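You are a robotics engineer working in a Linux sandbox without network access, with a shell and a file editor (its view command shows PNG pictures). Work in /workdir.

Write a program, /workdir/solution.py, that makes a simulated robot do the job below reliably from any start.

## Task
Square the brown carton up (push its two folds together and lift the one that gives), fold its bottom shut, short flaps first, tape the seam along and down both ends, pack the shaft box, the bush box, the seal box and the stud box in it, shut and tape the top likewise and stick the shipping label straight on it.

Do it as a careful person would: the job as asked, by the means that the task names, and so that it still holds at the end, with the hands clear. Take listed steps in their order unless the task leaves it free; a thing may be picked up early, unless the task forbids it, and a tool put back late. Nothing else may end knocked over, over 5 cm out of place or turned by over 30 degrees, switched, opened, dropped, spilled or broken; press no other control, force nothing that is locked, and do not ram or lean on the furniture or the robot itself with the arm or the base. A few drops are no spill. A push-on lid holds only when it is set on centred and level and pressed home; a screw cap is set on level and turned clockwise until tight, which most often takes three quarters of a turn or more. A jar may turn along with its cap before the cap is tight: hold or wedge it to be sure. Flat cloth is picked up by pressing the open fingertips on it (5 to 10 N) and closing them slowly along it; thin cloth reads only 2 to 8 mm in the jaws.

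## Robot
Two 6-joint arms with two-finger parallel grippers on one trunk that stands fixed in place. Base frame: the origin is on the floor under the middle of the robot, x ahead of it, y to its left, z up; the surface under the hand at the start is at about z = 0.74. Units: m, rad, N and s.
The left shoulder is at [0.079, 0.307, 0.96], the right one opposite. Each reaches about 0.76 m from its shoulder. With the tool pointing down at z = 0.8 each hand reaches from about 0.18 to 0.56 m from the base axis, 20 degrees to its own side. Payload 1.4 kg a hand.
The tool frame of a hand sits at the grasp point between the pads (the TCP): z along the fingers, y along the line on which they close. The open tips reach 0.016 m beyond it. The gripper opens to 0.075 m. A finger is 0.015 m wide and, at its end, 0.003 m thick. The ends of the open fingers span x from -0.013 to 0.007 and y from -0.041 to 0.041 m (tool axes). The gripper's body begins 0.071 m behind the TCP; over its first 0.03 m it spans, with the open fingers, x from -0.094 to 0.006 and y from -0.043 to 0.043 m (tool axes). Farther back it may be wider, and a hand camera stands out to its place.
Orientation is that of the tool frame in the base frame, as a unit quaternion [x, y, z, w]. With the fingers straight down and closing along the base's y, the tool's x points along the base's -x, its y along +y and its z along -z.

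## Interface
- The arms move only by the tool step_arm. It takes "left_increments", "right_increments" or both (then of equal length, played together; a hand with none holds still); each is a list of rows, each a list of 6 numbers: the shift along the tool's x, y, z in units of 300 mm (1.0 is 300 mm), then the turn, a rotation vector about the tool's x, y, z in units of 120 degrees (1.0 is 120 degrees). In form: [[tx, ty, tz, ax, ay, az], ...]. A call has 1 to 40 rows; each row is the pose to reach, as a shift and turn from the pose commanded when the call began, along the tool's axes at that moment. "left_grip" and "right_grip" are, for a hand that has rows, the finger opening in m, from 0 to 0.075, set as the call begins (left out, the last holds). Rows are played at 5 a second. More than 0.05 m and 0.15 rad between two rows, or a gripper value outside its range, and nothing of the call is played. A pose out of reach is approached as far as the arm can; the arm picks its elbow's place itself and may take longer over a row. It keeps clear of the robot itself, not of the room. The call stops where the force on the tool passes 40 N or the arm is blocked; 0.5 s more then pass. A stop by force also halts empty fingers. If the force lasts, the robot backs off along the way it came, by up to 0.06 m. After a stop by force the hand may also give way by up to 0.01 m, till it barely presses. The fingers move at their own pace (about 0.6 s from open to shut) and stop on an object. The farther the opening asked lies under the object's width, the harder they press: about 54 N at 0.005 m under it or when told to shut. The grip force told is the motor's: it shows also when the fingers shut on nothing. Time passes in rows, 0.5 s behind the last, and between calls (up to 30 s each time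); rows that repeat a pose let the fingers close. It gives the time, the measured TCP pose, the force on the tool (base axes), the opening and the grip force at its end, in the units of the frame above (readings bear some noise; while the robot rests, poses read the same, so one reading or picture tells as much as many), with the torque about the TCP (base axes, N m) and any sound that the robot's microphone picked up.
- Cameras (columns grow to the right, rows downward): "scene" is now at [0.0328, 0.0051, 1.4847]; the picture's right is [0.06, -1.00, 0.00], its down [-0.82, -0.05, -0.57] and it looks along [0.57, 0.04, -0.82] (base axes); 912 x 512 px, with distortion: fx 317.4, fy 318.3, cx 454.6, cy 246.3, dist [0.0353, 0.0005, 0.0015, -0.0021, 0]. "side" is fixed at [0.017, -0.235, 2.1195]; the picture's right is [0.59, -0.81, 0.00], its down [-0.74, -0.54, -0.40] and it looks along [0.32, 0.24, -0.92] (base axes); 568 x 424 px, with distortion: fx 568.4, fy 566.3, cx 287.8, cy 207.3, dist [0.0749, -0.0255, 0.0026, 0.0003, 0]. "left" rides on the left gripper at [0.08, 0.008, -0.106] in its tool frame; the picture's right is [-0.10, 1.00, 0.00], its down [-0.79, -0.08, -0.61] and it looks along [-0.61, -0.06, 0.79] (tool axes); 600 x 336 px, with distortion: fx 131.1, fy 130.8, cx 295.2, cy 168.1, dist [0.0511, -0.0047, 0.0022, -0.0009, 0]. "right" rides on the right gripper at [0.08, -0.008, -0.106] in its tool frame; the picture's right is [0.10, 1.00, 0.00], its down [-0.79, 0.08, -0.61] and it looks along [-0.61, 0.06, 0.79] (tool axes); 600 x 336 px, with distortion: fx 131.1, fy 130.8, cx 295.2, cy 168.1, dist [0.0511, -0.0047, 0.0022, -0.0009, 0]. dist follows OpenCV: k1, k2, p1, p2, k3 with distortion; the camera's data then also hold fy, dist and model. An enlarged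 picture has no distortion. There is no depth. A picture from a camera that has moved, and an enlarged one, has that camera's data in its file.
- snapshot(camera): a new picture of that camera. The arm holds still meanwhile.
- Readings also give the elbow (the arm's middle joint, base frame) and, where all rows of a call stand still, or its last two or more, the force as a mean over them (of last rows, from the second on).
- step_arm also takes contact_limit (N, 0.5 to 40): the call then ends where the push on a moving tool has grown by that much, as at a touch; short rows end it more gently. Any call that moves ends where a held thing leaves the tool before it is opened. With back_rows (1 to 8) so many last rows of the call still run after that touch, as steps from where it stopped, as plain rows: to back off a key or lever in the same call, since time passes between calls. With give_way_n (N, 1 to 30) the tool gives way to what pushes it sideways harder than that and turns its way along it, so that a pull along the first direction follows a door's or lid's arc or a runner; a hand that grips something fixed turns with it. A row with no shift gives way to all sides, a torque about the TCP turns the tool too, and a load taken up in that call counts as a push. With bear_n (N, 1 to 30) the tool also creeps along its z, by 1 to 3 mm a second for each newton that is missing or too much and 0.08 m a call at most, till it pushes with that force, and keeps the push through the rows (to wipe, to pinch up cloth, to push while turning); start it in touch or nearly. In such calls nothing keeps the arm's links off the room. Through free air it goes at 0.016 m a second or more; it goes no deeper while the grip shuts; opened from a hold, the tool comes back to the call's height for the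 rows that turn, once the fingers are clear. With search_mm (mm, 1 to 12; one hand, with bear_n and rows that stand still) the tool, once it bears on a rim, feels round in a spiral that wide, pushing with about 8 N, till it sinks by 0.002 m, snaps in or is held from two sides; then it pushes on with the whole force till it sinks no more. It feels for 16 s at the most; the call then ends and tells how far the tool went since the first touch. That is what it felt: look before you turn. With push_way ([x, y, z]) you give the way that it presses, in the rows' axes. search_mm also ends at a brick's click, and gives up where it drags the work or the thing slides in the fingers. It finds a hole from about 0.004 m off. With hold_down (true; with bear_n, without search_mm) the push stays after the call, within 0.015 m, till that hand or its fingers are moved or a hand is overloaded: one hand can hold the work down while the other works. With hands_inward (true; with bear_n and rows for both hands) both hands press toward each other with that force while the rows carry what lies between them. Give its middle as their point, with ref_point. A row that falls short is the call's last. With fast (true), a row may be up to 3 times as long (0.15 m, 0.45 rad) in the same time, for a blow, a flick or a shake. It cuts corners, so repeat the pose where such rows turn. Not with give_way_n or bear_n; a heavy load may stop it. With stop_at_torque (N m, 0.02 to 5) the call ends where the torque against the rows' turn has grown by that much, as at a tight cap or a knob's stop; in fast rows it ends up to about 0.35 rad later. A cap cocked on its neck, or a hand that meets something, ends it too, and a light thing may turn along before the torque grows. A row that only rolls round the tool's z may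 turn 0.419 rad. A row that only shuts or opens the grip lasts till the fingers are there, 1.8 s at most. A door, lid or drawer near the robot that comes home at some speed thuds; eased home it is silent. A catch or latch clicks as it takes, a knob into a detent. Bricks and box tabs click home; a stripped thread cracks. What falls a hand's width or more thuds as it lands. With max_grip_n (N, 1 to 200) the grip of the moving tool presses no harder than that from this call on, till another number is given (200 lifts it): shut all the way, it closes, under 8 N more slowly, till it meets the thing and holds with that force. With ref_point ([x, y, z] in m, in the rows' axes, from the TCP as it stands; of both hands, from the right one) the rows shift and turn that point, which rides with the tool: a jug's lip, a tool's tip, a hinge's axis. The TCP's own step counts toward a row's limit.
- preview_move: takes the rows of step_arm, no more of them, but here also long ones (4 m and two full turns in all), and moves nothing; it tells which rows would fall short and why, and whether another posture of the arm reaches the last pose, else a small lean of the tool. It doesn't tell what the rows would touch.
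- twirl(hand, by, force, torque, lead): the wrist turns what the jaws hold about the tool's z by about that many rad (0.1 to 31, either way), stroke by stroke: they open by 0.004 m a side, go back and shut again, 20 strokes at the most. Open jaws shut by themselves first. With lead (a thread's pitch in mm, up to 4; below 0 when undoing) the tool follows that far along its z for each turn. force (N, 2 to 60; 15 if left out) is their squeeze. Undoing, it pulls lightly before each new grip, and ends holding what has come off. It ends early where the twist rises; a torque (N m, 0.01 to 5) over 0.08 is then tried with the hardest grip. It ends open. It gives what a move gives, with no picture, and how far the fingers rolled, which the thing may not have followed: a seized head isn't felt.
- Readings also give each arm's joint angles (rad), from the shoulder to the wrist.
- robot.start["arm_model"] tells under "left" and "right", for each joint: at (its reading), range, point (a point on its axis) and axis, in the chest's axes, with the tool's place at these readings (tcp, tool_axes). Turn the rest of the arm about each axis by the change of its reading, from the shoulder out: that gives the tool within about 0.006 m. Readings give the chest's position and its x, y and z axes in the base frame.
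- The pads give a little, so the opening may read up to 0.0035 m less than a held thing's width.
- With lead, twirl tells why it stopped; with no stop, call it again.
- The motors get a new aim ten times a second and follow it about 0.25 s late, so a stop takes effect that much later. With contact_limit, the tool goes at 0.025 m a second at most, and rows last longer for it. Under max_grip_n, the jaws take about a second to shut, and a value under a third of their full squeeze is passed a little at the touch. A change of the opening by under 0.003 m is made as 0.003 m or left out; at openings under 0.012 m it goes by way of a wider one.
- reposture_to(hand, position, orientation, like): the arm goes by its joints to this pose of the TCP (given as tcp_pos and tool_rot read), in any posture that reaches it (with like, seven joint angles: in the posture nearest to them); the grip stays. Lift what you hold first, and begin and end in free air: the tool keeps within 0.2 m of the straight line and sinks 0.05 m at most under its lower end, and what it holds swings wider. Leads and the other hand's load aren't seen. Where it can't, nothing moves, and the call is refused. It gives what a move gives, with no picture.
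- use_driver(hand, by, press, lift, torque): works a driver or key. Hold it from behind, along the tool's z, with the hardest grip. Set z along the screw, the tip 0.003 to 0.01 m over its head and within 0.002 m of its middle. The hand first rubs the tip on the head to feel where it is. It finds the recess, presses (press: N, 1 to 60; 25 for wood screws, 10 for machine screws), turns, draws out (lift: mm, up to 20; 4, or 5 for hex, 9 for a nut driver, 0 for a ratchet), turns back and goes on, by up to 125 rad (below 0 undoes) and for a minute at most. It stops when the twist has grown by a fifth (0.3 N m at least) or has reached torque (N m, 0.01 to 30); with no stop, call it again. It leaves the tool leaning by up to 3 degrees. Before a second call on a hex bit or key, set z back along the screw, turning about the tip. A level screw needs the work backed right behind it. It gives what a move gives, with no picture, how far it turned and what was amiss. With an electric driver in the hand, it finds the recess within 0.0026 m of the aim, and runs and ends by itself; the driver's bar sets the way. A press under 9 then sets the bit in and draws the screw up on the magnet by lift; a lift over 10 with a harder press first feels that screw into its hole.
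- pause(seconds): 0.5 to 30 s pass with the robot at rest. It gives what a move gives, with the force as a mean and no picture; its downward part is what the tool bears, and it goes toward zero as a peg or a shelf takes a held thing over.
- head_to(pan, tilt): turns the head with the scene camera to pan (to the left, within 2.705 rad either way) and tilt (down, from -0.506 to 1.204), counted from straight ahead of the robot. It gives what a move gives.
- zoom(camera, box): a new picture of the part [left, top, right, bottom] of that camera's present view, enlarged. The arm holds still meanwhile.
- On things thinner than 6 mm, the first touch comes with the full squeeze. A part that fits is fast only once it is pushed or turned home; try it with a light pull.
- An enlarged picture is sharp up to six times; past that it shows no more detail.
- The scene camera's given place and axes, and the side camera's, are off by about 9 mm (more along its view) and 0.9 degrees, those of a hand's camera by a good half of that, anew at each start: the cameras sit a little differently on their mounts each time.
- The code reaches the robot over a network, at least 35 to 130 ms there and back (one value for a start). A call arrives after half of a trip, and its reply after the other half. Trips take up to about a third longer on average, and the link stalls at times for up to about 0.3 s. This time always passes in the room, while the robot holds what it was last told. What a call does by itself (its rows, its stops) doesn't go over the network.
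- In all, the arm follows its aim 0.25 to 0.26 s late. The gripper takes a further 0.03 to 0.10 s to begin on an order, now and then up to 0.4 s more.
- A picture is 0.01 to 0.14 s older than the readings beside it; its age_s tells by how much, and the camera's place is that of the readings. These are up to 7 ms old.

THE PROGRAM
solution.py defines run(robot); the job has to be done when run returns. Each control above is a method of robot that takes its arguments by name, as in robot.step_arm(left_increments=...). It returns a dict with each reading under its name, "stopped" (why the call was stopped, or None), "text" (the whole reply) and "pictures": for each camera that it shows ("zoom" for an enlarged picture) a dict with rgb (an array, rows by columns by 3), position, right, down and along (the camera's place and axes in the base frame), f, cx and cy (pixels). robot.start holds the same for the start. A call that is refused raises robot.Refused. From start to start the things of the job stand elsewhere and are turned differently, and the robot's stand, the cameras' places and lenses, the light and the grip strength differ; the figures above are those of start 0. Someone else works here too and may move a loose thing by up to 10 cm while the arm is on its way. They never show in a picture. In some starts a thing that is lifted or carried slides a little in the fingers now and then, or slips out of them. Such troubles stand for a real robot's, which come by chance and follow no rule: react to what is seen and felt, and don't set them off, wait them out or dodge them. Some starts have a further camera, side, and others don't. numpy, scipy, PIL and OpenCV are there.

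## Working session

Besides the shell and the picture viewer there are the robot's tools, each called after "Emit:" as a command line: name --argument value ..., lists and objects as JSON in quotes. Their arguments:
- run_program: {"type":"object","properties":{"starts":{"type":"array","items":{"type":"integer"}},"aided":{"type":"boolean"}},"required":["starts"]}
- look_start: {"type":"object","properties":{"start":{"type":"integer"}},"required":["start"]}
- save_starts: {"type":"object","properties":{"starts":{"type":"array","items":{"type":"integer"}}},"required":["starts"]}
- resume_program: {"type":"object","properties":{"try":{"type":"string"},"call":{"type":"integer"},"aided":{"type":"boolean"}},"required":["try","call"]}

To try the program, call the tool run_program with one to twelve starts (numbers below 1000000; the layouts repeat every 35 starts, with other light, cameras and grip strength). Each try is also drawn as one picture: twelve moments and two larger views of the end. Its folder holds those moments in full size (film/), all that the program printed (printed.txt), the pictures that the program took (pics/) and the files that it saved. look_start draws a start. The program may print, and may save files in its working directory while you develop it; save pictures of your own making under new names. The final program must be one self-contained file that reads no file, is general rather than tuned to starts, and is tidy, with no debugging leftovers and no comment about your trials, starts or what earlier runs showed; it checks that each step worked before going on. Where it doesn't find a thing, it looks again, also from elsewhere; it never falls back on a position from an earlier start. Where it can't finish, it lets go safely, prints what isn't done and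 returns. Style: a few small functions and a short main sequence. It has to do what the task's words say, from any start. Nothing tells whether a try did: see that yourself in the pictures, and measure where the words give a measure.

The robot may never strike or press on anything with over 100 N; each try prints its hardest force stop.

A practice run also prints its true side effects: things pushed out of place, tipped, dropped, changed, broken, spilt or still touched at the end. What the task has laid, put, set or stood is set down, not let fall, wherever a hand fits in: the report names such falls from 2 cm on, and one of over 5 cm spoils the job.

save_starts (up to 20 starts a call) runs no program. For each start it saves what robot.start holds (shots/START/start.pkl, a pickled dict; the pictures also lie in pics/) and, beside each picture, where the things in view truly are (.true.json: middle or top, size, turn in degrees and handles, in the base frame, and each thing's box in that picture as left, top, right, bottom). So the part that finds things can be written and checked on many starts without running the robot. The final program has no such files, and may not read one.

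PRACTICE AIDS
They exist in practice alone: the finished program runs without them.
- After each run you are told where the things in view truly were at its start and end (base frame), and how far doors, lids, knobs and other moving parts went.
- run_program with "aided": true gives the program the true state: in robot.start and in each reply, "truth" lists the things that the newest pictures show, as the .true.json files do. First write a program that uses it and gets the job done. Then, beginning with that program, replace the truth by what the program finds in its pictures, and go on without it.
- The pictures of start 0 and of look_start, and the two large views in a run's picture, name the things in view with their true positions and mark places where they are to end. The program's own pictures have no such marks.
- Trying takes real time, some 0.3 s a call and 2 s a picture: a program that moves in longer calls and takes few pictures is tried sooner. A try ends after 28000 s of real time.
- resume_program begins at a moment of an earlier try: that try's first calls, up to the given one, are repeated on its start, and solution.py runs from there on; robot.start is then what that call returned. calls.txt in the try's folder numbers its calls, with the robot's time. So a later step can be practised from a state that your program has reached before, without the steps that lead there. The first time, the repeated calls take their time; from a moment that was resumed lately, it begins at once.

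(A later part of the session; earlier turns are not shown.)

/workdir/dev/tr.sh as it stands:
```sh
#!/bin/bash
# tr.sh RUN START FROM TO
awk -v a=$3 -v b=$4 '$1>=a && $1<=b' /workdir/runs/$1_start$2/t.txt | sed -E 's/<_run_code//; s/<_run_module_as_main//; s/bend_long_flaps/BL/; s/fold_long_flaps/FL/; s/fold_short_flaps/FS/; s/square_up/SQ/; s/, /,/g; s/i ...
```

```bash
cd /workdir && sed -n 331,397p runs/088_start164/o.txt | cut -c1-190 | head -48; sed -n '/^== 8/,$p' runs/088_start170/o.txt | cut -c1-190 | head -64
```

```text
== 12 packing the stud box: call 527 t 836 cpu 96 real 3244
   match [ 0.442  0.032 -2.741  2.542  0.993  0.413  0.592  0.042] 0.76 0.73 top open @528
   match [ 0.441  0.031 -2.68   1.959 -0.336  1.094  0.816 -1.876] 0.72 1.0 top open @530
carton top open (0.439 0.033 -1) 0.792 88 off [ 2.5 -2.   0.  -1.5] {'near': -1, 'far': -1, 'left': -1, 'right': 0} [0, 1, 1, -2] skew 2.0
   match [ 0.199  0.255 94.5  ] 0.99 0.65 stud box @531
   match [ 0.199  0.255 95.   ] 0.99 0.65 stud box @533
stud box (0.198 0.256 95) 0 off [ 0.8 -0.9  0.   0. ]
   match [ 0.197  0.254 94.5  ] 0.99 0.6 stud box @543
   match [ 0.197  0.255 94.5  ] 0.99 0.6 stud box @545
   match [ 0.197  0.255 95.   ] 0.99 0.61 stud box @547
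stud box (0.196 0.256 95) 0 off [ 1.  -1.1  0.   0. ]
   match [ 0.195  0.255 95.   ] 0.99 0.56 stud box @557
   match [ 0.195  0.255 95.   ] 0.99 0.56 stud box @559
   match [ 0.195  0.255 95.   ] 0.99 0.56 stud box @561
stud box (0.195 0.256 95) 0 off [ 0.5 -1.4  0.   0. ]
   match [ 0.194  0.255 95.   ] 0.99 0.52 stud box @571
   match [ 0.194  0.255 95.   ] 0.99 0.52 stud box @573
   match [ 0.194  0.255 95.   ] 0.99 0.53 stud box @575
stud box (0.193 0.256 95) 0 off [ 1.3 -1.4  0.   0. ]
   match [ 0.192  0.255 95.   ] 0.99 0.47 stud box @585
   match [ 0.192  0.255 95.   ] 0.99 0.47 stud box @587
   match [ 0.192  0.255 95.   ] 0.99 0.48 stud box @589
   match [ 0.193  0.256 95.   ] 0.99 0.5 stud box @592
stud box (0.191 0.255 95) 0 off [2.2 0.7 0.  0. ]
   match [ 0.192  0.255 95.5  ] 0.99 0.48 stud box @605
   match [ 0.192  0.255 95.5  ] 0.99 0.48 stud box @607
   match [ 0.192  0.255 95.5  ] 0.99 0.47 stud box @609
   match [ 0.193  0.256 95.5  ] 0.98 0.5 stud box @612
   match [ 0.191  0.254 95.5  ] 0.99 0.42 stud box @615
RETRY 617 the stud box is not to be seen as it should be None
   match [ 0.441  0.031 -2.974  2.074 -0.162  0.781  1.144 -2.237] 0.67 1.0 top open @619
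carton top open (0.440 0.033 -1) 0.792 88 off [ 1.4 -2.2  0.  -1.5] {'near': -1, 'far': -1, 'left': -1, 'right': 0} [0, 1, 1, -2] skew 2.1
   match [ 0.192  0.255 95.5  ] 0.99 0.48 stud box @620
   match [ 0.192  0.255 95.   ] 0.99 0.47 stud box @622
   match [ 0.193  0.256 95.   ] 0.99 0.5 stud box @625
stud box (0.191 0.256 96) 0 off [ 2.2  0.3  0.  -1. ]
   match [ 0.19   0.255 95.5  ] 0.99 0.43 stud box @637
   match [ 0.19   0.255 95.5  ] 0.99 0.43 stud box @639
   match [ 0.19   0.255 95.5  ] 0.99 0.44 stud box @641
   match [ 0.19   0.255 95.5  ] 0.99 0.43 stud box @642
   match [ 0.191  0.256 96.   ] 0.98 0.46 stud box @645
   match [ 0.189  0.254 95.5  ] 0.99 0.38 stud box @648
RETRY 650 the stud box is not to be seen as it should be None
   match [ 0.441  0.03  -2.647  1.98  -0.438  1.424  0.791 -1.948] 0.69 1.0 top open @652
carton top open (0.440 0.033 -1) 0.792 88 off [ 1.  -2.8  0.  -1.2] {'near': -1, 'far': -1, 'left': -1, 'right': 0} [0, 1, 1, -2] skew 2.0
   match [ 0.19   0.255 96.   ] 0.99 0.43 stud box @653
   match [ 0.19   0.255 95.5  ] 0.99 0.43 stud box @655
   match [ 0.191  0.256 95.5  ] 0.99 0.46 stud box @658
== 8 standing it upright: call 350 t 579 cpu 69 real 2275
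   match [ 0.477 -0.076 72.153 89.068] 0.78 1.0 tipped @351
   match [ 0.486 -0.045 72.185 -5.789] 0.92 1.0 bottom shut @351
stands_up bottom shut [0. 0. 1.] 88
   match [ 0.486 -0.044 72.224 -5.443] 0.92 1.0 bottom shut @352
carton bottom shut (0.486 -0.045 71) 0.876 88 off [0.7 1.  0.  0.8] {'far': 90, 'near': 90, 'left': 92, 'right': 99} [] skew -5.4
   match [ 0.448  0.052 11.094 -1.131] 0.94 0.92 bottom shut @370
carton bottom shut (0.450 0.051 10) 0.876 88 off [-1.6  1.1  0.   1.3] {'far': 90, 'near': 90, 'left': 92, 'right': 99} [] skew -1.1
turn 2 -0.008725319343487437 {'right': -90, 'left': -45}
 gives {'left': np.float64(-0.0004883188070889581), 'right': np.float64(-0.000885528894527904)}
 turning (array([0.001, 0.002, 0.146]), 88, 'axis', array([-0.094, -0.012,  0.996]), [array([-0.005,  0.12 , -0.008]), array([-0.  , -0.12, -0.01])])
 turning (array([0.029, 0.003, 0.169]), 88, 'axis', array([-0.986, -0.073, -0.15 ]), [array([-0.002,  0.118, -0.01 ]), array([ 0.006, -0.122, -0.012])])
 turning (array([0.022, 0.004, 0.13 ]), 88, 'axis', array([-0.757, -0.046, -0.651]), [array([ 0.002,  0.119, -0.005]), array([ 0.008, -0.122,  0.002])])
 turning (array([0.019, 0.004, 0.104]), 88, 'axis', array([-0.781, -0.063, -0.622]), [array([ 0.001,  0.119, -0.006]), array([ 0.008, -0.122,  0.006])])
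   match [ 0.363  0.031 14.843 91.275] 0.83 1.0 tipped @383
   match [ 0.391  0.044 14.462  0.379] 0.89 1.0 bottom shut @383
stands_up bottom shut [ 0.  0. -1.] 88
   match [ 0.392  0.047 14.775  2.258] 0.85 1.0 bottom shut @384
carton bottom shut (0.393 0.043 16) 0.792 88 off [-1.5  4.2  0.  -1.7] {'near': 90} [] skew 2.3
   match [ 0.402  0.047 14.219  1.61 ] 0.98 0.97 bottom shut @395
carton bottom shut (0.401 0.047 15) 0.792 88 off [ 1.1  0.4  0.  -1. ] {'near': 90} [] skew 1.6
   match [ 0.408  0.05  13.904  1.596] 0.98 0.97 bottom shut @407
carton bottom shut (0.406 0.048 14) 0.792 88 off [1.5 1.8 0.  0.2] {'near': 90} [] skew 1.6
   match [ 0.409  0.05  13.674  1.717] 0.98 0.96 bottom shut @419
carton bottom shut (0.409 0.048 14) 0.792 88 off [ 0.6  1.5  0.  -0.2] {'near': 90} [] skew 1.7
turn 2 -0.004089633138326421 {'right': -90, 'left': -45}
 gives {'left': np.float64(-0.0016227848479450839), 'right': np.float64(-0.005697663810757398)}
 turning (array([0.007, 0.002, 0.061]), 88, 'axis', array([ 0.105,  0.006, -0.994]), [array([-0.004,  0.119, -0.008]), array([-0.003, -0.113, -0.011])])
 turning (array([0.062, 0.009, 0.13 ]), 88, 'axis', array([ 0.783,  0.052, -0.619]), [array([-0.002,  0.118, -0.009]), array([ 0.004, -0.112, -0.01 ])])
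 turning (array([0.063, 0.008, 0.108]), 88, 'axis', array([ 0.97 ,  0.043, -0.24 ]), [array([ 0.003,  0.118, -0.003]), array([ 0.005, -0.113,  0.006])])
 turning (array([0.076, 0.008, 0.098]), 88, 'axis', array([0.999, 0.039, 0.   ]), [array([ 0.001,  0.118, -0.004]), array([ 0.003, -0.113,  0.004])])
   match [ 0.442  0.057 12.79  92.18 ] 0.97 1.0 tipped @433
   match [ 0.468  0.076 12.065  0.015] 0.82 1.0 bottom shut @433
   match [ 0.441  0.056 12.809 92.147] 0.95 1.0 tipped @436
   match [ 0.468  0.076 11.915  0.325] 0.82 1.0 bottom shut @436
stands_up top open [0.978 0.21  0.   ] 88
   match [ 0.473  0.075 12.38   0.267  5.519  0.744 -0.144 -3.509] 0.47 1.0 top open @437
   match [ 1.141  0.124 16.438 -3.756  1.247  0.126  0.543  0.146] 0.27 0.25 top open @439
   match [  1.297   0.193 -77.25    0.447   0.005  -0.052   0.011  -0.146] 0.14 0.38 top open @440
   match [  0.055   0.443 -15.254   0.      0.      0.      0.      0.   ] 0.0 0.0 top open @441
   match [ 0.013  0.186 26.746  0.     0.     0.     0.     0.   ] -0.24 0.0 top open @444
   match [ 0.479  0.073 14.34   2.496  3.029  0.227  1.133 -4.88 ] 0.51 0.5 top open @445
   match [ 0.556  0.095 12.32   2.639  3.994  0.769  2.187 -1.514] 0.33 0.62 top open @446
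   match [  0.339   0.789 -67.254   0.      0.      0.      0.      0.   ] 0.0 0.0 top open @449
   match [  0.058   0.519 -15.254   0.      0.      0.      0.      0.   ] 0.0 0.0 top open @450
   match [  1.271   0.179 -86.174  -0.625  -0.328  -0.051  -0.174   0.03 ] 0.12 0.25 top open @451
RETRY 453 the carton is not to be seen as it should be None
   match [ 0.442  0.058 11.995 92.228] 0.93 1.0 tipped @455
   match [ 0.468  0.076 12.495  0.275] 0.79 1.0 bottom shut @455
stands_up top open [0.978 0.21  0.   ] 88
   match [ 0.472  0.075 12.477  1.021  5.482  0.868 -0.508 -2.861] 0.48 1.0 top open @456
   match [ 1.272  0.172 92.464 -1.992  0.185 -0.262 -0.654 -0.227] 0.2 0.5 top open @458
   match [ 0.574  0.076 -0.254 -2.639 -0.232  1.638  0.618 -1.863] 0.23 0.88 top open @459
   match [  0.267   0.035 -84.503   3.989   3.048   0.481  -1.413  -2.022] 0.2 0.73 top open @460
   match [ 0.009  0.172 36.746  0.     0.     0.     0.     0.   ] -0.3 0.01 top open @463
   match [  0.03   -0.238 -51.809  -0.834   1.11    0.084   0.026  -0.091] 0.39 0.04 top open @464
   match [ 0.555  0.094 12.334  2.076  4.177  0.692  2.253 -0.689] 0.34 0.62 top open @465
   match [  0.058   0.531 -15.254   0.      0.      0.      0.      0.   ] 0.0 0.0 top open @468
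   match [  0.506   0.103 -78.966   0.255  -0.121  -3.699   0.064   0.419] 0.44 0.47 top open @469
   match [  0.331   0.784 -71.254   0.      0.      0.      0.      0.   ] 0.0 0.0 top open @470
RETRY 472 the carton is not to be seen as it should be None
   match [ 0.442  0.056 12.949 92.343] 0.93 1.0 tipped @474
   match [ 0.471  0.062 11.798  1.783] 0.79 1.0 bottom shut @474
stands_up top open [0.978 0.21  0.   ] 88
```

```bash
cd /workdir && sed -n 462,492p runs/088_start173/o.txt | cut -c1-190; dev/tr.sh 088 173 764 792 170; sed -n 536,560p runs/088_start173/o.txt | cut -c1-190; sed -n 601,631p runs/088_start164/o.txt | cut -c1-170
```

```text
== 17 sticking the label on: call 763 t 1240 cpu 136 real 4879
   match [ 0.477 -0.004 59.166 -1.098] 0.97 1.0 top shut @764
carton top shut (0.478 -0.003 60) 0.792 90 off [-1.1 -0.2  0.  -0.6] {'near': 90, 'left': 90, 'far': 90, 'right': 90} [] skew -1.1
label plan 10 15 -90 [ 0.454 -0.042  0.847] -30.833821787178096 30
   match [ 0.452 -0.543 -4.   ] 0.95 1.0 label @765
   match [ 0.452 -0.543 -4.   ] 0.95 1.0 label @766
label (0.454 -0.544 -4) off [-2.   0.9  0.   0. ]
  STOP 771 None ["row 1 (row 1: the arm would meet the robot's body; short by 0.005 m and 0.017 rad)"]
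  STOP 772 None ["row 1 (row 1: the arm would meet the robot's body; short by 0.008 m and 0.017 rad)"]
  STOP 774 None ["row 1 (row 1: the arm would meet the robot's body; short by 0.003 m and 0.0 rad)"]
wall -0.07475307173850426
  STOP 775 None ["row 1 (row 1: the arm would meet the robot's body; short by 0.005 m and 0.017 rad)"]
  STOP 776 None ["row 1 (row 1: the arm would meet the robot's body; short by 0.006 m and 0.017 rad)"]
  STOP 777 None ["row 1 (row 1: the arm would meet the robot's body; short by 0.005 m and 0.017 rad)"]
  STOP 779 None ["row 1 (row 1: the arm would meet the robot's body; short by 0.005 m and 0.017 rad)"]
  STOP 780 None ["row 1 (row 1: the arm would meet the robot's body; short by 0.005 m and 0.017 rad)"]
  STOP 781 None ["row 1 (row 1: the arm would meet the robot's body; short by 0.006 m and 0.017 rad)"]
   match [ 0.367  0.045 41.166] 0.0 0.0 label @792
laid (0.454 -0.544 -4) 0 [0.814, 0.816] off None true from aim [  -0.2 -501.8    0.    26.8]
  VISION BAD laid 792
   match [ 0.367  0.037 41.166] 0.0 0.0 label @800
laid (0.454 -0.544 -4) 0 [0.814, 0.816] off None true from aim [  -0.2 -501.8    0.    26.8]
  VISION BAD laid 800
   match [ 0.367  0.045 41.166] 0.0 0.0 label @807
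laid (0.454 -0.544 -4) 0 [0.814, 0.816] off None true from aim [  -0.2 -501.8    0.    26.8]
  VISION BAD laid 807
   match [ 0.367  0.045 41.166] 0.0 0.0 label @815
laid (0.454 -0.544 -4) 0 [0.814, 0.816] off None true from aim [  -0.2 -501.8    0.    26.8]
  VISION BAD laid 815
RETRY 816 the label could not be laid straight None
   match [ 0.477 -0.004 59.247 -1.274] 0.96 1.0 top shut @820
767 1248 travel<take_label<stick_label C[478,-3,792]/60/0  R[-515,-182,116]F[1,0,0]o31
768 1250 track<take_label<stick_label C[478,-3,792]/60/0  R[-514,-180,90]F[1,-1,0]o31
770 1251 track<take_label<stick_label C[478,-3,792]/60/0  R[-518,-186,93]F[2,-3,-4]o31
771 1252 track<take_label<stick_label C[478,-3,792]/60/0  R[-518,-186,93]F[3,-4,-6]o31
772 1252 track<take_label<stick_label C[478,-3,792]/60/0  R[-518,-186,93]F[14,-33,-14]o31
773 1253 take_label<stick_label<attempt C[478,-3,792]/60/0  R[-518,-187,92]F[14,-35,-9]o31
775 1254 track<take_label<stick_label C[478,-3,792]/60/0  R[-518,-187,92]F[-4,12,-1]o31
776 1255 track<take_label<stick_label C[478,-3,792]/60/0  R[-518,-187,92]F[-6,18,0]o31
777 1256 track<take_label<stick_label C[478,-3,792]/60/0  R[-518,-187,92]F[-7,19,1]o20
778 1256 track<take_label<stick_label C[478,-3,792]/60/0  R[-518,-187,92]F[-7,19,1]o20
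780 1258 track<take_label<stick_label C[478,-3,792]/60/0  R[-518,-187,90]F[-7,20,2]o10
781 1259 track<take_label<stick_label C[478,-3,792]/60/0  R[-518,-187,90]F[-7,20,2]o10
782 1260 take_label<stick_label<attempt C[478,-3,792]/60/0  R[-518,-187,89]F[-1,2,1]o0
783 1263 take_label<stick_label C[478,-3,792]/60/0  R[-513,-185,174]F[-3,7,5]o0
786 1271 travel<hold_label<stick_label C[479,-3,792]/60/0 bbf=90 btf=90 bw=90 ftf=90 lbf=90 ltf=90 rbf=90 rtf=90 R[-47,-9,207]F[0,0,0]o0
787 1272 track<hold_label<stick_label C[479,-3,792]/60/0 bbf=90 btf=90 bw=90 ftf=90 lbf=90 ltf=90 rbf=90 rtf=90 R[-47,-9,207]F[0,0,0]o0
788 1273 track<hold_label<stick_label C[479,-3,792]/60/0 bbf=90 btf=90 bw=90 fbf=90 ftf=90 lbf=90 ltf=90 rtf=90 R[-47,17,174]F[0,0,-1]o0
790 1275 track<hold_label<stick_label C[480,-1,792]/60/0 bbf=90 btf=90 bw=90 fbf=90 ftf=90 lbf=90 ltf=90 rbf=90 rtf=90 R[-48,33,142]F[0,0,-1]o0
791 1276 track<hold_label<stick_label C[480,-1,792]/60/0 bbf=90 btf=90 bw=90 fbf=90 ftf=90 lbf=90 ltf=90 rbf=90 rtf=90 R[-49,45,119]F[0,0,0]o0
   match [  0.443  -0.047 -32.392] 0.84 0.58 label @904
laid (0.448 -0.049 -29) 17 [0.844, 0.88] off [-4.5  2.2  0.  -3.4] true from aim [-6.4 -7.1  0.   1.9]
   match [  0.454  -0.045 -30.892] 0.85 0.6 label @912
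laid (0.457 -0.046 -28) 16 [0.844, 0.878] off [-3.1  1.4  0.  -2.9] true from aim [ 2.6 -4.1  0.   2.9]
== 18 pressing the label down: call 920 t 1445 cpu 152 real 5551
   match [  0.448  -0.045 -26.892] 0.98 1.0 label @923
laid (0.451 -0.044 -27) 0 [0.845, 0.847] off [-2.6 -1.1  0.   0.1] true from aim [-3.4 -2.1  0.   3.9]
   match [  0.448  -0.045 -27.392] 0.98 1.0 label @930
laid (0.451 -0.044 -27) 0 [0.845, 0.847] off [-3.1 -0.6  0.  -0.4] true from aim [-3.4 -2.1  0.   3.9]
== 19 end: call 930 t 1481 real 5657
== 17 sticking the label on: call 1019 t 1531 cpu 163 real 6043
   match [ 0.441  0.046 26.597  0.712] 0.93 1.0 top shut @1020
carton top shut (0.437 0.046 27) 0.792 88 off [ 3.7 -0.5  0.  -0.9] {'near': 90, 'far': 90, 'left': 90, 'right': 90} [] skew 0.7
   match [ 0.444  0.058 77.764  0.15 ] 0.91 0.48 top shut @1034
   match [ 0.413  0.078 -2.553 -0.593] 0.28 0.54 top shut @1036
   match [ 0.444  0.058 78.074  0.204] 0.87 1.0 top shut @1038
carton top shut (0.444 0.060 79) 0.792 88 off [ 0.9 -2.   0.  -0.9] {'near': 90, 'far': 90, 'left': 90, 'right': 90} [] skew 0.2
   match [ 0.445  0.044 88.155  1.227] 0.94 0.5 top shut @1048
   match [ 0.445  0.045 87.94   0.957] 0.94 0.5 top shut @1050
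   match [ 0.445  0.044 88.096  1.321] 0.95 1.0 top shut @1052
carton top shut (0.444 0.046 89) 0.792 88 off [ 1.3 -2.3  0.  -0.4] {'near': 90, 'far': 90, 'left': 90, 'right': 90} [] skew 1.3
label plan 20 45 90 [ 0.444 -0.001  0.847] -1.9040983009690327 30
   match [ 0.316 -0.41   0.   ] 0.95 1.0 label @1053
   match [ 0.316 -0.41   0.   ] 0.95 1.0 label @1054
label (0.315 -0.410 0) off [1. 0. 0. 0.]
  STOP 1060 None ["row 1 (row 1: the arm would meet the robot's body; short by 0.007 m and 0.0 rad)"]
wall -0.05150097046565394
   match [ 0.366 -0.074 46.096] -1.0 0.04 label @1077
laid (0.315 -0.410 0) 0 [0.814, 0.816] off None true from aim [-128.7 -409.1    0.     1.9]
  VISION BAD laid 1077
   match [ 0.363 -0.079 46.096] -1.0 0.04 label @1085
laid (0.315 -0.410 0) 0 [0.814, 0.816] off None true from aim [-128.7 -409.1    0.     1.9]
  VISION BAD laid 1085
   match [ 0.365 -0.077 46.096] -1.0 0.04 label @1092
laid (0.315 -0.410 0) 0 [0.814, 0.816] off None true from aim [-128.7 -409.1    0.     1.9]
  VISION BAD laid 1092
   match [ 0.374 -0.119 82.096] 0.0 0.0 label @1100
laid (0.315 -0.410 0) 0 [0.814, 0.816] off None true from aim [-128.7 -409.1    0.     1.9]
  VISION BAD laid 1100
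RETRY 1101 the label could not be laid straight None
   match [ 0.445  0.044 87.992  0.695] 0.95 1.0 top shut @1105
```

```bash
cd /workdir && grep -n "^def " src/d_see.py | tr '\n' ' '; echo; sed -n '/^def stands_up/,/^def is_taped/p' src/d_see.py; sed -n '/^def sightings/,/^def find_tube/p' src/d_see.py | head -150
```

```text
81:def look(rig, point=None, radius=None): 93:def head_view(rig, picture): 107:def hand_view(rig, hand): 116:def patches(mask, least=1): 125:def face(corner, a, b): 129:def cuboid(low, high): 134:def disc(centre, radius): 139:def placed(shape, values): 144:def climb(score, values, steps, rounds=4): 161:def fit_outline(view, signs, shape, starts, steps): 173:def agreement(view, signs, faces): 183:def edge_pieces(faces, count=6): 189:def in_sight(view, pieces, faces): 204:def unit_rows(vectors): 208:def contrasts(view, pixels, reach): 217:def edge_marks(view, faces, weights=1): 226:def sharpness(view, faces, weights=1): 231:def support(view, faces): 237:def merit(view, faces): 241:def fit_edges(view, shape, values, spread, reach=22): 337:def turn_head(rig, pan, tilt=1.05): 346:def hulls(mask): 354:def signs_of(colour, against, fill=ndimage.binary_fill_holes): 363:def card_signs(view): 369:def gun_shape(): 374:def label_shape(): 378:def tube_shape(near): 388:def skewed(degrees): 392:def upright_shape(end): 407:def shut_shape(end): 411:def refine_walls(view, signs, shape, values, bends=(3,)): 420:def refine_tube(view, signs, shape, values): 431:def refine_upright(view, signs, shape, values): 463:def plate_edges(view): 474:def calibrate(rig, views): 499:def balance(rig): 507:def find_table(rig, view): 525:def find(rig, name): 530:def has_moved(rig, hand, name): 540:def find_label(rig): 547:def label_waits(rig): 555:def find_tube(rig): 561:def find_carton(rig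, shape=None): 568:def find_held_carton(rig, shape): 574:def find_roller(rig, guess, least): 594:def taped_share(view, C, start, stop): 600:def is_taped(rig, end): 609:def stands_up(rig): 616:def how_it_lies(rig): 629:def is_packed(rig, C, name): 640:def find_laid_label(rig, P): 646:def survey(rig): 
def stands_up(rig):
    """Whether the untaped carton looks more as if it stood than as if it lay."""
    C = rig.places['carton']
    view = look(rig, put(C, 0.09 * Z), 0.27)
    return LOOKS['bottom open'].match(view, C, 0.3).quality > LOOKS['tube'].match(view, C, 0.3).quality


def how_it_lies(rig):
    """Which way up the carton is once its bottom is taped; where the tape is seen tells."""
    seams = [('tipped', [-DEPTH - 0.005, 0, WIDTH]), ('bottom shut', [0, 0, CREASE['bottom'] + 0.003])]
    for _ in range(2):
        view = look(rig, put(rig.places['carton'], 0.09 * Z), 0.27)
        for shape, seam in seams[:1 if rig.shape == 'top open' else 2]:
            if taped_share(view, LOOKS[shape].match(view, rig.places['carton'], 0.3).place, seam - 0.1 * Y, seam + 0.1 * Y) > 0.75:
                return shape
        if not rig.retire():
            break
    return 'top open'


def is_packed(rig, C, name):
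    """Whether the left hand's camera, or else the head's, sees the box inside the carton."""
    def sees(view):
        inner = view.cover(put(C, face([-0.075, -0.11, BOXES[name][2]], 0.15 * X, 0.22 * Y))[None])
        inner &= view.cover(put(C, face([-WIDTH, -LENGTH, CREASE['top'] + FLAP], 2 * WIDTH * X, 2 * LENGTH * Y))[None])
        return (inner & view.shows(colour)).sum() > least

    colour, least = ('reddish', 60) if name == 'stud box' else (BOX_COLOURS[name], 25)
    return sees(hand_view(rig, 'left')) or sees(look(rig, put(C, 0.05 * Z), 0.2))


def find_laid_label(rig, P):
    """Where the label lies on the carton, about at the place P; None if it is not seen there."""
    found = LOOKS['label'].check(rig, P, 0.4)
    return found.place if found.quality > 0.4 else None


def survey(rig):
    """Takes the arms aside and finds everything."""
    rig.blocks['table'] = [block(pose(), [0.15, -1, 0.6], [1.2, 1, TABLE + 0.08])]
    rig.retire()
    turn_head(rig, 0, 1.2)
    steep = rig.wide
    turn_head(rig, 0)
    balance(rig)
    calibrate(rig, [head_view(rig, steep), head_view(rig, rig.wide)])
    find_table(rig, head_view(rig, rig.wide))
    find_tube(rig)
    find_label(rig)
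    for name in ('gun', *BOXES):
        find(rig, name)
    rig.places['gun home'] = rig.places['gun']
```

```bash
cd /workdir && grep -E "^stud box|^== (2|3|9|12)" runs/088_start164/o.txt | cut -c1-70 | uniq | head -24; dev/tr.sh 088 164 533 543 220; sed -n 456,466p runs/088_start177/o.txt | cut -c1-200;  sed -n 492,521p runs/088_start177/o.txt | cut -c1-220
```

```text
stud box (0.198 0.256 95) 0 off [ 1.4 -1.   0.   0. ]
== 2 clearing the table: call 64 t 94 cpu 10 real 337
stud box (0.198 0.256 95) 0 off [ 0.9 -1.   0.   0. ]
stud box (0.198 0.256 95) 0 off [ 0.8 -0.9  0.  -0.5]
== 3 squaring the carton: call 155 t 230 cpu 47 real 898
stud box (0.198 0.256 95) 0 off [ 0.8 -0.9  0.   0. ]
== 9 packing the shaft box: call 433 t 711 cpu 86 real 2774
== 12 packing the stud box: call 527 t 836 cpu 96 real 3244
stud box (0.198 0.256 95) 0 off [ 0.8 -0.9  0.   0. ]
stud box (0.196 0.256 95) 0 off [ 1.  -1.1  0.   0. ]
stud box (0.195 0.256 95) 0 off [ 0.5 -1.4  0.   0. ]
stud box (0.193 0.256 95) 0 off [ 1.3 -1.4  0.   0. ]
stud box (0.191 0.255 95) 0 off [2.2 0.7 0.  0. ]
stud box (0.191 0.256 96) 0 off [ 2.2  0.3  0.  -1. ]
534 848 travel<slide<slide_box C[440,33,792]/-1/0 bbf=90 bw=92 fbf=90 lbf=90 L[-243,216,59]F[0,0,-1]o0
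535 849 track<slide<slide_box C[440,33,792]/-1/0 bbf=90 bw=92 fbf=90 lbf=90 L[-241,214,42]F[-1,0,-3]o0
536 850 slide<slide_box<pull_box C[440,33,792]/-1/0 bbf=90 bw=92 fbf=90 lbf=90 L[-239,214,32]F[-1,0,-11]o0
537 852 track<slide<slide_box C[440,33,792]/-1/0 bbf=90 bw=92 fbf=90 lbf=90 rbf=90 L[-209,216,28]F[0,1,-5]o0 stud[212,257,761]/95/41
538 852 track<slide<slide_box C[440,33,792]/-1/0 bbf=90 bw=92 fbf=90 lbf=90 rbf=90 L[-211,224,23]F[0,0,-1]o0 stud[196,256,754]/95/0
539 853 track<slide<slide_box C[440,33,792]/-1/0 bbf=90 bw=92 fbf=90 lbf=90 rbf=90 L[-206,227,22]F[0,0,-1]o0
540 854 track<slide<slide_box C[440,33,792]/-1/0 bbf=90 bw=92 fbf=90 lbf=90 rbf=90 L[-195,230,20]F[0,0,0]o0
541 855 track<slide<slide_box C[440,33,792]/-1/0 bbf=90 bw=92 fbf=90 lbf=90 rbf=90 L[-193,231,20]F[0,0,-2]o0
542 856 shift<slide<slide_box C[440,33,792]/-1/0 bbf=90 bw=92 fbf=90 lbf=90 L[-195,231,69]F[0,0,2]o0
 bend 60 2
 bend 74 -2
 bend 88 3
   match [ 0.505  0.053 66.821 -0.798 89.177 89.924 54.404 52.68 ] 0.98 1.0 top folded @859
carton top folded (0.504 0.053 68) 0.792 89 off [ 0.5  0.6  0.  -0.7] {'left': 88, 'near': 53, 'far': 53, 'right': 88} [89, 90, 54, 53] skew -0.8
== 15 taping the top: call 859 t 1469 cpu 152 real 5536
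   match [  0.573  -0.482 -97.   ] 0.96 1.0 gun @860
gun (0.569 -0.480 -98) 0 off [ 3.9 -1.6  0.   1. ]
   match [  0.583  -0.468 -90.   ] 0.97 0.82 gun @862
has_moved gun False 4
   match [ 0.505  0.054 66.871 -1.165 90.329 89.53  54.387 52.448] 0.98 1.0 top folded @868
roll (-0.02, 0.0125, -15) (0, -7) true [-21, -17, 12] read [30, -37, 11] box [0, -2] est [  2. -21.   9.] pull [0.7 0.2 0.4] p, ripriprip
hold 0.0025487203779155673 [ -0.364  -0.882 -15.339] bbf=90 btf=90 fbf=90 ftf=88 lbf=90 ltf=90 lw=89 rbf=90 rtf=90
   match [ 0.503  0.054 66.914  0.296] 0.98 0.9 top shut @909
held (0.506 0.055 68) off [-2.6 -0.6  0.  -0.8]
   roller 0.77 [ -4. -21.  -2.]
   roller off [2. 4.]
roll (0.02, 0.0125, -28) (0, -7) true [-15, 27, 12] read [43, 8, 15] box [0, -2] est [-3. 19.  7.] pull [ 1.7 -0.  -0.6] ipripripsnap
   roller 0.74 [ -5. -11.  -3.]
   roller off [0. 3.]
roll (0.05, 0.0125, -40) (0, -7) true [-13, 56, 12] read [49, 38, 17] box [0, -2] est [-6. 48.  5.] pull [ 4.2 -1.  -1.5] ipripripsnap
   roller 0.31 [-22. -25. -12.]
roll (0.08, 0.0125, -48) (0, -7) true [-11, 89, 13] read [57, 75, 20] box [0, -2] est [ 1. 80.  7.] pull [ 3.7 -0.8  0.3] ipripripsnap
roll (0.09, 0.0125, -48) (0, -7) true [-12, 97, 13] read [58, 84, 20] box [0, -2] est [ 3. 89.  6.] pull [2.3 0.1 0.9] ipripripsnap
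roll (0.09, 0.0125, -48) (0, -7) true [-12, 100, 13] read [60, 86, 19] box [0, -2] est [ 3. 92. 10.] pull [1.2 0.5 0.6] ipripripsnap
   roller 0.0 [ 24. -26.  14.]
roll (0.113, 0.0125, -48) (0, -7) true [-45, 148, -43] read [28, 131, -45] box [0, -2] est [-29. 137. -44.] pull [ 9. -9. -9.] ipripripsnap
roll (0.113, 0.0125, -48) (0, -7) true [-28, 136, -24] read [46, 110, -18] box [0, -2] est [-11. 116. -22.] pull [ 9.  -9.  -3.4] ipripripsnap
seam 4 2
  STOP 924 None ['row 6 (row 6: the arm would meet the other arm; short by 0.004 m and 0.0 rad)']
roll (0.152, 0.018, -48) (0, 0) true [-21, 114, 31] read [50, 89, 48] box [2, -2] est [ -4. 100.  36.] pull [ 1.3 -1.3  0.8] ipripripsnap
  STOP 925 stopped in row 2 (left hand): the arm was blocked (hand on something outside); the commanded pose is []
  STOP 927 stopped in row 8 (right hand): the arm was blocked; the commanded pose is now the measured one ['row 7 (row 7: the arm would meet the other arm; short by 0.009 m and 0.035 rad)']
  STOP 928 stopped in row 8 (right hand): the arm was blocked; the commanded pose is now the measured one ['row 7 (row 7: the arm would meet the other arm; short by 0.012 m and 0.035 rad)', 'row 7 (row 7: the arm would m
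  STOP 929 stopped in row 8 (right hand): the arm was blocked; the commanded pose is now the measured one ['row 7 (row 7: the arm would meet the other arm; short by 0.011 m and 0.035 rad)', 'row 7 (row 7: the arm would m
roll (0.152, 0.018, -48) (0, 0) true [-67, 149, -13] read [11, 124, -15] box [2, -2] est [-46. 133. -16.] pull [ 5.4 -1.5  0.6] ipripripsnap
  STOP 930 stopped in row 11 (right hand): the arm was blocked; the commanded pose is now the measured one ['row 10 (row 10: the arm would meet the other arm; short by 0.009 m and 0.035 rad)']
  STOP 932 None ['row 6 (row 6: the arm would meet the other arm; short by 0.008 m and 0.035 rad)']
roll (0.152, 0.018, -48) (0, 0) true [-39, 149, 14] read [39, 129, 26] box [2, -2] est [-17. 135.  17.] pull [ 6.1 -0.6  0.5] ipripripsnap
  STOP 933 stopped in row 1 (left hand): the arm was blocked (hand on something outside); the commanded pose is []
  STOP 934 None ['row 8 (row 8: the arm would meet the other arm; short by 0.003 m and 0.017 rad)']
```

```bash
cd /workdir && grep -hE "^roll \(0.113" runs/08[78]_start*/o.txt | sed -E 's/.*true (\[[^]]*\]).*est (\[[^]]*\]).*/\1 \2/' | tr '\n' ';' | cut -c1-3000; echo; sed -n 207,222p runs/088_start183/o.txt | cut -c1-190; sed -n 270,336p src/d_see.py; sed -n 440,462p src/d_see.py; sed -n 525,608p src/d_see.py
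```

```text
[-7, 107, 11] [ -1. 112.  13.];[-3, 106, 11] [  1. 112.  12.];[8, 98, 11] [  1. 115.  12.];[7, 111, 11] [  2. 116.  16.];[0, 113, 10] [  1. 111.  13.];[2, 114, 11] [  3. 112.  13.];[-4, 111, 12] [  2. 111.  13.];[-3, 108, 10] [ -0. 109.  11.];[-3, 110, 10] [ -2. 111.  13.];[-3, 114, 11] [ -2. 116.  13.];[0, 113, 11] [ -1. 116.  13.];[-32, 99, 7] [  2. 116.   2.];[-12, 142, -11] [ -7. 113. -10.];[-6, 142, -2] [  0. 111.  -0.];[12, 150, -4] [ -7. 108.  -6.];[16, 148, 5] [ -3. 107.   3.];[11, 152, -13] [ -8. 112. -10.];[13, 144, 1] [-6. 98.  5.];[-1, 104, 10] [ -0. 112.  12.];[3, 110, 10] [  5. 118.  12.];[0, 107, 11] [  1. 117.  11.];[2, 111, 11] [  1. 113.  14.];[18, 111, 10] [ -0. 113.  12.];[1, 106, 12] [  0. 112.  13.];[-5, 112, 11] [  1. 109.  12.];[-4, 109, 12] [  1. 110.  12.];[-4, 113, 12] [  2. 111.  13.];[7, 102, 11] [ -0. 114.  12.];[7, 111, 11] [  0. 115.  14.];[2, 105, 10] [  1. 112.  13.];[4, 113, 11] [  1. 115.  13.];[4, 111, 11] [ -0. 114.  14.];[-1, 106, 12] [ -0. 110.  11.];[-1, 107, 11] [ -2. 111.  11.];[4, 104, 10] [  0. 112.  11.];[1, 110, 10] [ -2. 113.  13.];[0, 108, 13] [ -1. 113.  13.];[-45, 148, -43] [-29. 137. -44.];[-28, 136, -24] [-11. 116. -22.];[8, 108, 11] [  1. 115.  13.];[13, 109, 11] [  2. 118.  13.];[12, 109, 11] [  2. 118.  13.];[-30, 78, 12] [-20.  77.  12.];[-30, 78, 12] [-20.  76.  12.];[-2, 109, 11] [  1. 111.  11.];[-2, 111, 11] [  2. 113.  12.];

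roll (0.02, 0.0125, -28) (0, -7) true [-9, 32, 13] read [35, 17, 5] box [-1, 5] est [-2. 22.  4.] pull [ 2.8 -0.6 -0.7] ripsnap, rip
   roller 0.74 [-5. -1. -3.]
   roller off [-1. -1.]
roll (0.05, 0.0125, -40) (0, -7) true [-4, 60, 12] read [40, 45, 8] box [-1, 5] est [ 0. 53.  3.] pull [ 3.3 -1.1 -0.4] snap, riprip
   roller 0.15 [-5. 33. -2.]
roll (0.08, 0.0125, -48) (0, -7) true [-21, 75, 12] read [25, 55, 11] box [-1, 5] est [-14.  67.   4.] pull [ 6.2 -1.6 -1.4] p, ripriprip
roll (0.09, 0.0125, -48) (0, -7) true [-23, 76, 12] read [23, 56, 12] box [0, 5] est [-15.  69.   5.] pull [ 7.7 -0.7 -0.6] p, ripriprip
roll (0.09, 0.0125, -48) (0, -7) true [-18, 74, 12] read [29, 55, 12] box [1, 5] est [-10.  69.  11.] pull [6.9 1.6 0.8] p, ripriprip
   roller 0.05 [18. 12. 10.]
roll (0.113, 0.0125, -48) (0, -7) true [-30, 78, 12] read [18, 60, 13] box [1, 5] est [-20.  77.  12.] pull [6.6 4.7 0.6] p, ripriprip
  STOP 308 None ['row 1 (row 1: the arm would meet the other arm; short by 0.009 m and 0.052 rad)']
roll (0.113, 0.0125, -48) (0, -7) true [-30, 78, 12] read [18, 59, 13] box [1, 5] est [-20.  76.  12.] pull [6.4 7.9 0.6] p, ripriprip
seam 6 1
  STOP 309 stopped in row 2 (left hand): the arm was blocked (hand on something outside); the commanded pose is []
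  STOP 310 None ['row 9 (row 9: the arm would meet the other arm; short by 0.005 m and 0.017 rad)', 'row 9 (row 9: the arm would meet the other arm; short by 0.013 m and 0.035 rad)']
roll (0.152, 0.018, -48) (0, 0) true [-44, 93, 12] read [4, 70, 13] box [-1, 5] est [-33.  88.  12.] pull [2.  9.  4.1] p, ripriprip
        self.steps, self.good, self.fair, self.period = np.r_[0.07 * radius, 0.07 * radius, 8, steps], good, fair, period
        self.middle = shape(*bends[0]).mean((0, 1))

    def match(self, view, place, share=0.75, yaws=(0,)):
        """The best fit near this place; it counts for nothing unless the picture shows that share of the thing."""
        view.eye[2, 3] += TABLE - place[2, 3]
        signs = np.float32(self.signs(view))
        turned = [place @ pose(self.middle, turn(Z, yaw)) @ pose(-self.middle) for yaw in yaws]
        values = fit_outline(view, signs, self.shape, [np.r_[T[:2, 3], yaw_of(T), bend] for T in turned for bend in self.bends], self.steps)
        if self.refine:
            values = self.refine(view, signs, self.shape, values)
        quality, shown = agreement(view, signs, placed(self.shape, values))
        if self.refine:
            quality = 0.3 * quality + 0.7 * support(view, placed(self.shape, values))
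        log('   match', values, round(quality, 2), round(shown, 2), keep_match(self, view, values, quality, shown))
        return Sighting(quality * (shown > share), flat(*values[:3], place[2, 3]), values[3:])

    def check(self, rig, place, *options):
        return self.match(look(rig, put(place, self.middle), self.radius), place, *options)

    def likely_places(self, view, z):
        """The places at this height that look most like the thing, the best first."""
        mask, points = view.plan(self.signs(view) > 0.5, z + self.middle[2])
        faces = self.shape(*self.bends[0]) - self.middle
        half, scores = int(np.linalg.norm(faces[..., :2], axis=-1).max() / 0.004) + 5, 0
        for yaw in range(0, self.period, 15):
            inside = np.zeros((2 * half + 1,) * 2, np.uint8)
            for corners in put(flat(0, 0, yaw), faces)[..., 1::-1]:
                cv2.fillConvexPoly(inside, np.int32(np.round(half + corners / 0.004)), 1)
            kernel = 2.0 * inside - cv2.dilate(inside, np.ones((7, 7)))
            scores = np.maximum(scores, cv2.filter2D(np.float32(mask), -1, kernel, borderType=cv2.BORDER_CONSTANT))
        least = max(6, 0.1 * scores.max())
        while scores.max() > least:
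            point = points[np.unravel_index(scores.argmax(), scores.shape)]
            scores[np.linalg.norm(points - point, axis=-1) < 0.6 * self.radius] = 0
            yield point

    def sightings(self, rig, name, guess, z):
        """Looks where the thing should be, then again with the arms aside, then all over the table, then with the head turned."""
        if guess is not None:
            yield self.check(rig, guess)
            for hand in sorted(HANDS, key=lambda hand: gap(rig.at(hand), guess)[0]):
                if rig.retire(hand):
                    yield self.check(rig, guess)
        others = [b for other in ('gun', 'leaflet') if other != name for b in rig.blocks.get(other, ())]
        about = pose(R=np.eye(3) if guess is None else guess[:3, :3]) @ pose(-self.middle)
        for pan in (0, 0.3, -0.3):
            view = turn_head(rig, pan)
            for height in sorted({z, z if guess is None else guess[2, 3]}, reverse=True):
                points = [p for p in self.likely_places(view, height) if clearance(np.r_[p, 0][None, None], others)[0] > 0.01]
                for point in points[:3]:
                    yield self.check(rig, moved(about, point), 0.5, range(10 - self.period // 2, self.period // 2, 20))

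    def search(self, rig, name, guess=None, z=TABLE):
        """The thing's place and how it is bent; the more looks it takes, the less good the best of them need be."""
        found = Sighting(0, None, ())
        for count, sighting in enumerate(self.sightings(rig, name, guess, z)):
            found = max(found, sighting, key=lambda fit: fit.quality)
            if found.quality > max(self.fair, self.good - 0.05 * count):
                break
        if rig.head[0]:
            turn_head(rig, 0)
        if found.quality < self.fair:
            raise Trouble(f'the {name} is not to be seen as it should be')
        return found.place, found.bends


    for _ in range(2):
        for k in (3, 2, 0, 1):
            values[4 + k] = max(np.arange(-12, 93 if k > 1 else 120, 3), key=lambda angle: score(k, angle))
        values = fit_edges(view, shape, values, np.array([0.005, 0.005, 2, 3, 4, 4, 4, 4]))
    return values


BOX_COLOURS = dict(zip(BOXES, ('blue', 'green', 'yellow', 'red')))
LOOKS = {name: Looks(lambda name=name: cuboid(*np.array(SHAPES[name][0])), signs_of(colour, ('brown', 'orange', *BOX_COLOURS.values()), hulls), 0.13, fair=0.62)
         for name, colour in BOX_COLOURS.items()}
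LOOKS.update({
    'gun': Looks(gun_shape, signs_of('red', ('brown', 'orange', 'grey')), 0.18, period=360),
    'label': Looks(label_shape, signs_of('white', ('brown', 'orange', 'black', 'grey')), 0.125),
    'tube': Looks(tube_shape(DEPTH + FLAP), card_signs, 0.27, [(2,), (25,), (55,), (90,)], [6], refine_tube, 0.66),
    'tipped': Looks(tube_shape(DEPTH + 0.004), card_signs, 0.25, [(90,)], [0], refine_walls)})
for end in CREASE:
    LOOKS[end + ' open'] = Looks(upright_shape(end), card_signs, 0.25, [(skew, 0, 0, 0, 0) for skew in ((0, -14, 14) if end == 'bottom' else (0,))],
                                 [0] * 5, partial(refine_walls, bends=(3,) * 5), 0.62)
    LOOKS[end + ' folded'] = LOOKS[end + ' ajar'] = Looks(
        upright_shape(end), card_signs, 0.25, [(0, 60, 60, 0, 0), (0, 95, 95, 0, 0), (0, 90, 90, 0, 27), (0, 90, 90, 53, 53)], [0] * 5, refine_upright, 0.62)
    LOOKS[end + ' shut'] = Looks(shut_shape(end), card_signs, 0.25, [(0,)], [0], refine_walls)


def find(rig, name):
    """Where the gun or a box lies."""
    return note(rig, name, LOOKS[name].search(rig, name, rig.places.get(name))[0])


def has_moved(rig, hand, name):
    """Whether the camera of the hand that is about to take a thing misses it at a place where it had not missed it before."""
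    place, before = rig.places[name], rig.missed.get(name)
    found = LOOKS[name].match(hand_view(rig, hand), place, 0.1)
    if found.quality > 0.4 and gap(found.place, place)[0] < 0.028 or before is not None and gap(before, place)[0] < 0.012:
        return False
    rig.missed[name] = place
    return True


def find_label(rig):
    """Where the label lies on its feeder; its free end is the one toward the robot."""
    F = rig.places['label'] = LOOKS['label'].search(rig, 'label', rig.places.get('label'), TABLE + 0.075)[0]
    note(rig, 'feeder', moved(F, 0.026 * F[:3, 0] - 0.075 * Z))
    return F


def label_waits(rig):
    """Whether the label is still on its feeder."""
    try:
        return gap(LOOKS['label'].search(rig, 'label', rig.places['label'], TABLE + 0.075)[0], rig.places['label'])[0] < 0.13
    except Trouble:
        return False


def find_tube(rig):
    """Where the carton lies on its long wall, and how far it is opened."""
    C, (shear,) = LOOKS['tube'].search(rig, 'carton', rig.places.get('carton'))
    return note_tube(rig, C, shear)


def find_carton(rig, shape=None):
    """Where the squared carton is, which must be in this shape or else in its last; its skew and how its flaps stand are kept too."""
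    C, bends = LOOKS[shape or rig.shape].search(rig, 'carton', rig.places['carton'])
    rig.skew, rig.flaps = bends[0], dict(zip(('left', 'right', 'far', 'near'), bends[1:]))
    return note(rig, 'carton', C, shape or rig.shape)


def find_held_carton(rig, shape):
    """Where the carton is while a hand holds it; if too little of it shows, where it was last seen."""
    found = LOOKS[shape].check(rig, rig.places['carton'], 0.3)
    return note(rig, 'carton', found.place if found.quality > 0.65 else rig.places['carton'], shape)


def find_roller(rig, guess, least):
    """Two ways across the line of sight to the middle of the gun's roller, and a point on that line; None if its black end is hidden."""
    R, view = (rig.at('right') @ np.linalg.inv(TAPING_GRASP))[:3, :3], look(rig, guess, 0.11)
    end = view.cover(put(pose(guess, R), np.vstack([disc(up * Z, 0.012) for up in (0.0245, 0.027)])))
    ring = ndimage.binary_dilation(end, iterations=9) & ~ndimage.binary_dilation(end, iterations=3)
    box = ndimage.find_objects(np.uint8(ring))[0]

    def share(mask, where):
        return cv2.matchTemplate(np.float32(mask), np.float32(where[box] / where.sum()), cv2.TM_CCORR)

    black = view.shows('black')
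    scores = (share(black, end) - share(black, ring)) * (share(view.shows('brown') | view.shows('orange'), ring) > 0.3)
    shifts = np.stack(np.meshgrid(np.arange(scores.shape[1]) - box[1].start, np.arange(scores.shape[0]) - box[0].start), -1)
    shifts = shifts / view.focus * ((guess - view.eye[:3, 3]) @ view.eye[:3, 2])
    scores = cv2.GaussianBlur(scores, (0, 0), 1.5) * (np.linalg.norm(shifts, axis=-1) < 0.038)
    point = guess + view.eye[:3, :2] @ shifts[np.unravel_index(scores.argmax(), scores.shape)]
    log('   roller', scores.max().round(2), ((point - guess) * 1000).round())
    return (axes(point - view.eye[:3, 3], Z).T[:2], point) if scores.max() > least else None


def taped_share(view, C, start, stop):
    """The share of a line on the carton along which tape is seen."""
    pixels = view.pixels(put(C, np.linspace(start, stop, 40)[None]))
    return (view.sample(view.shows('orange'), pixels) > 0.5).sum() / ((view.sample(view.hidden, pixels) < 0.5).sum() + 0.1)


def is_taped(rig, end):
    """Whether tape is seen all along the seam and well down the end that faces the camera."""
    C, top = find_carton(rig, end + ' shut'), CREASE[end] + 0.003
    view = look(rig, put(C, top * Z), 0.17)
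    shares = taped_share(view, C, [0, -0.112, top], [0, 0.112, top]), taped_share(view, C, [0, LENGTH + 0.002, top - 0.012], [0, LENGTH + 0.002, top - 0.037])
    log('taped shares', shares)
    return shares[0] > 0.9 and shares[1] > 0.7
```

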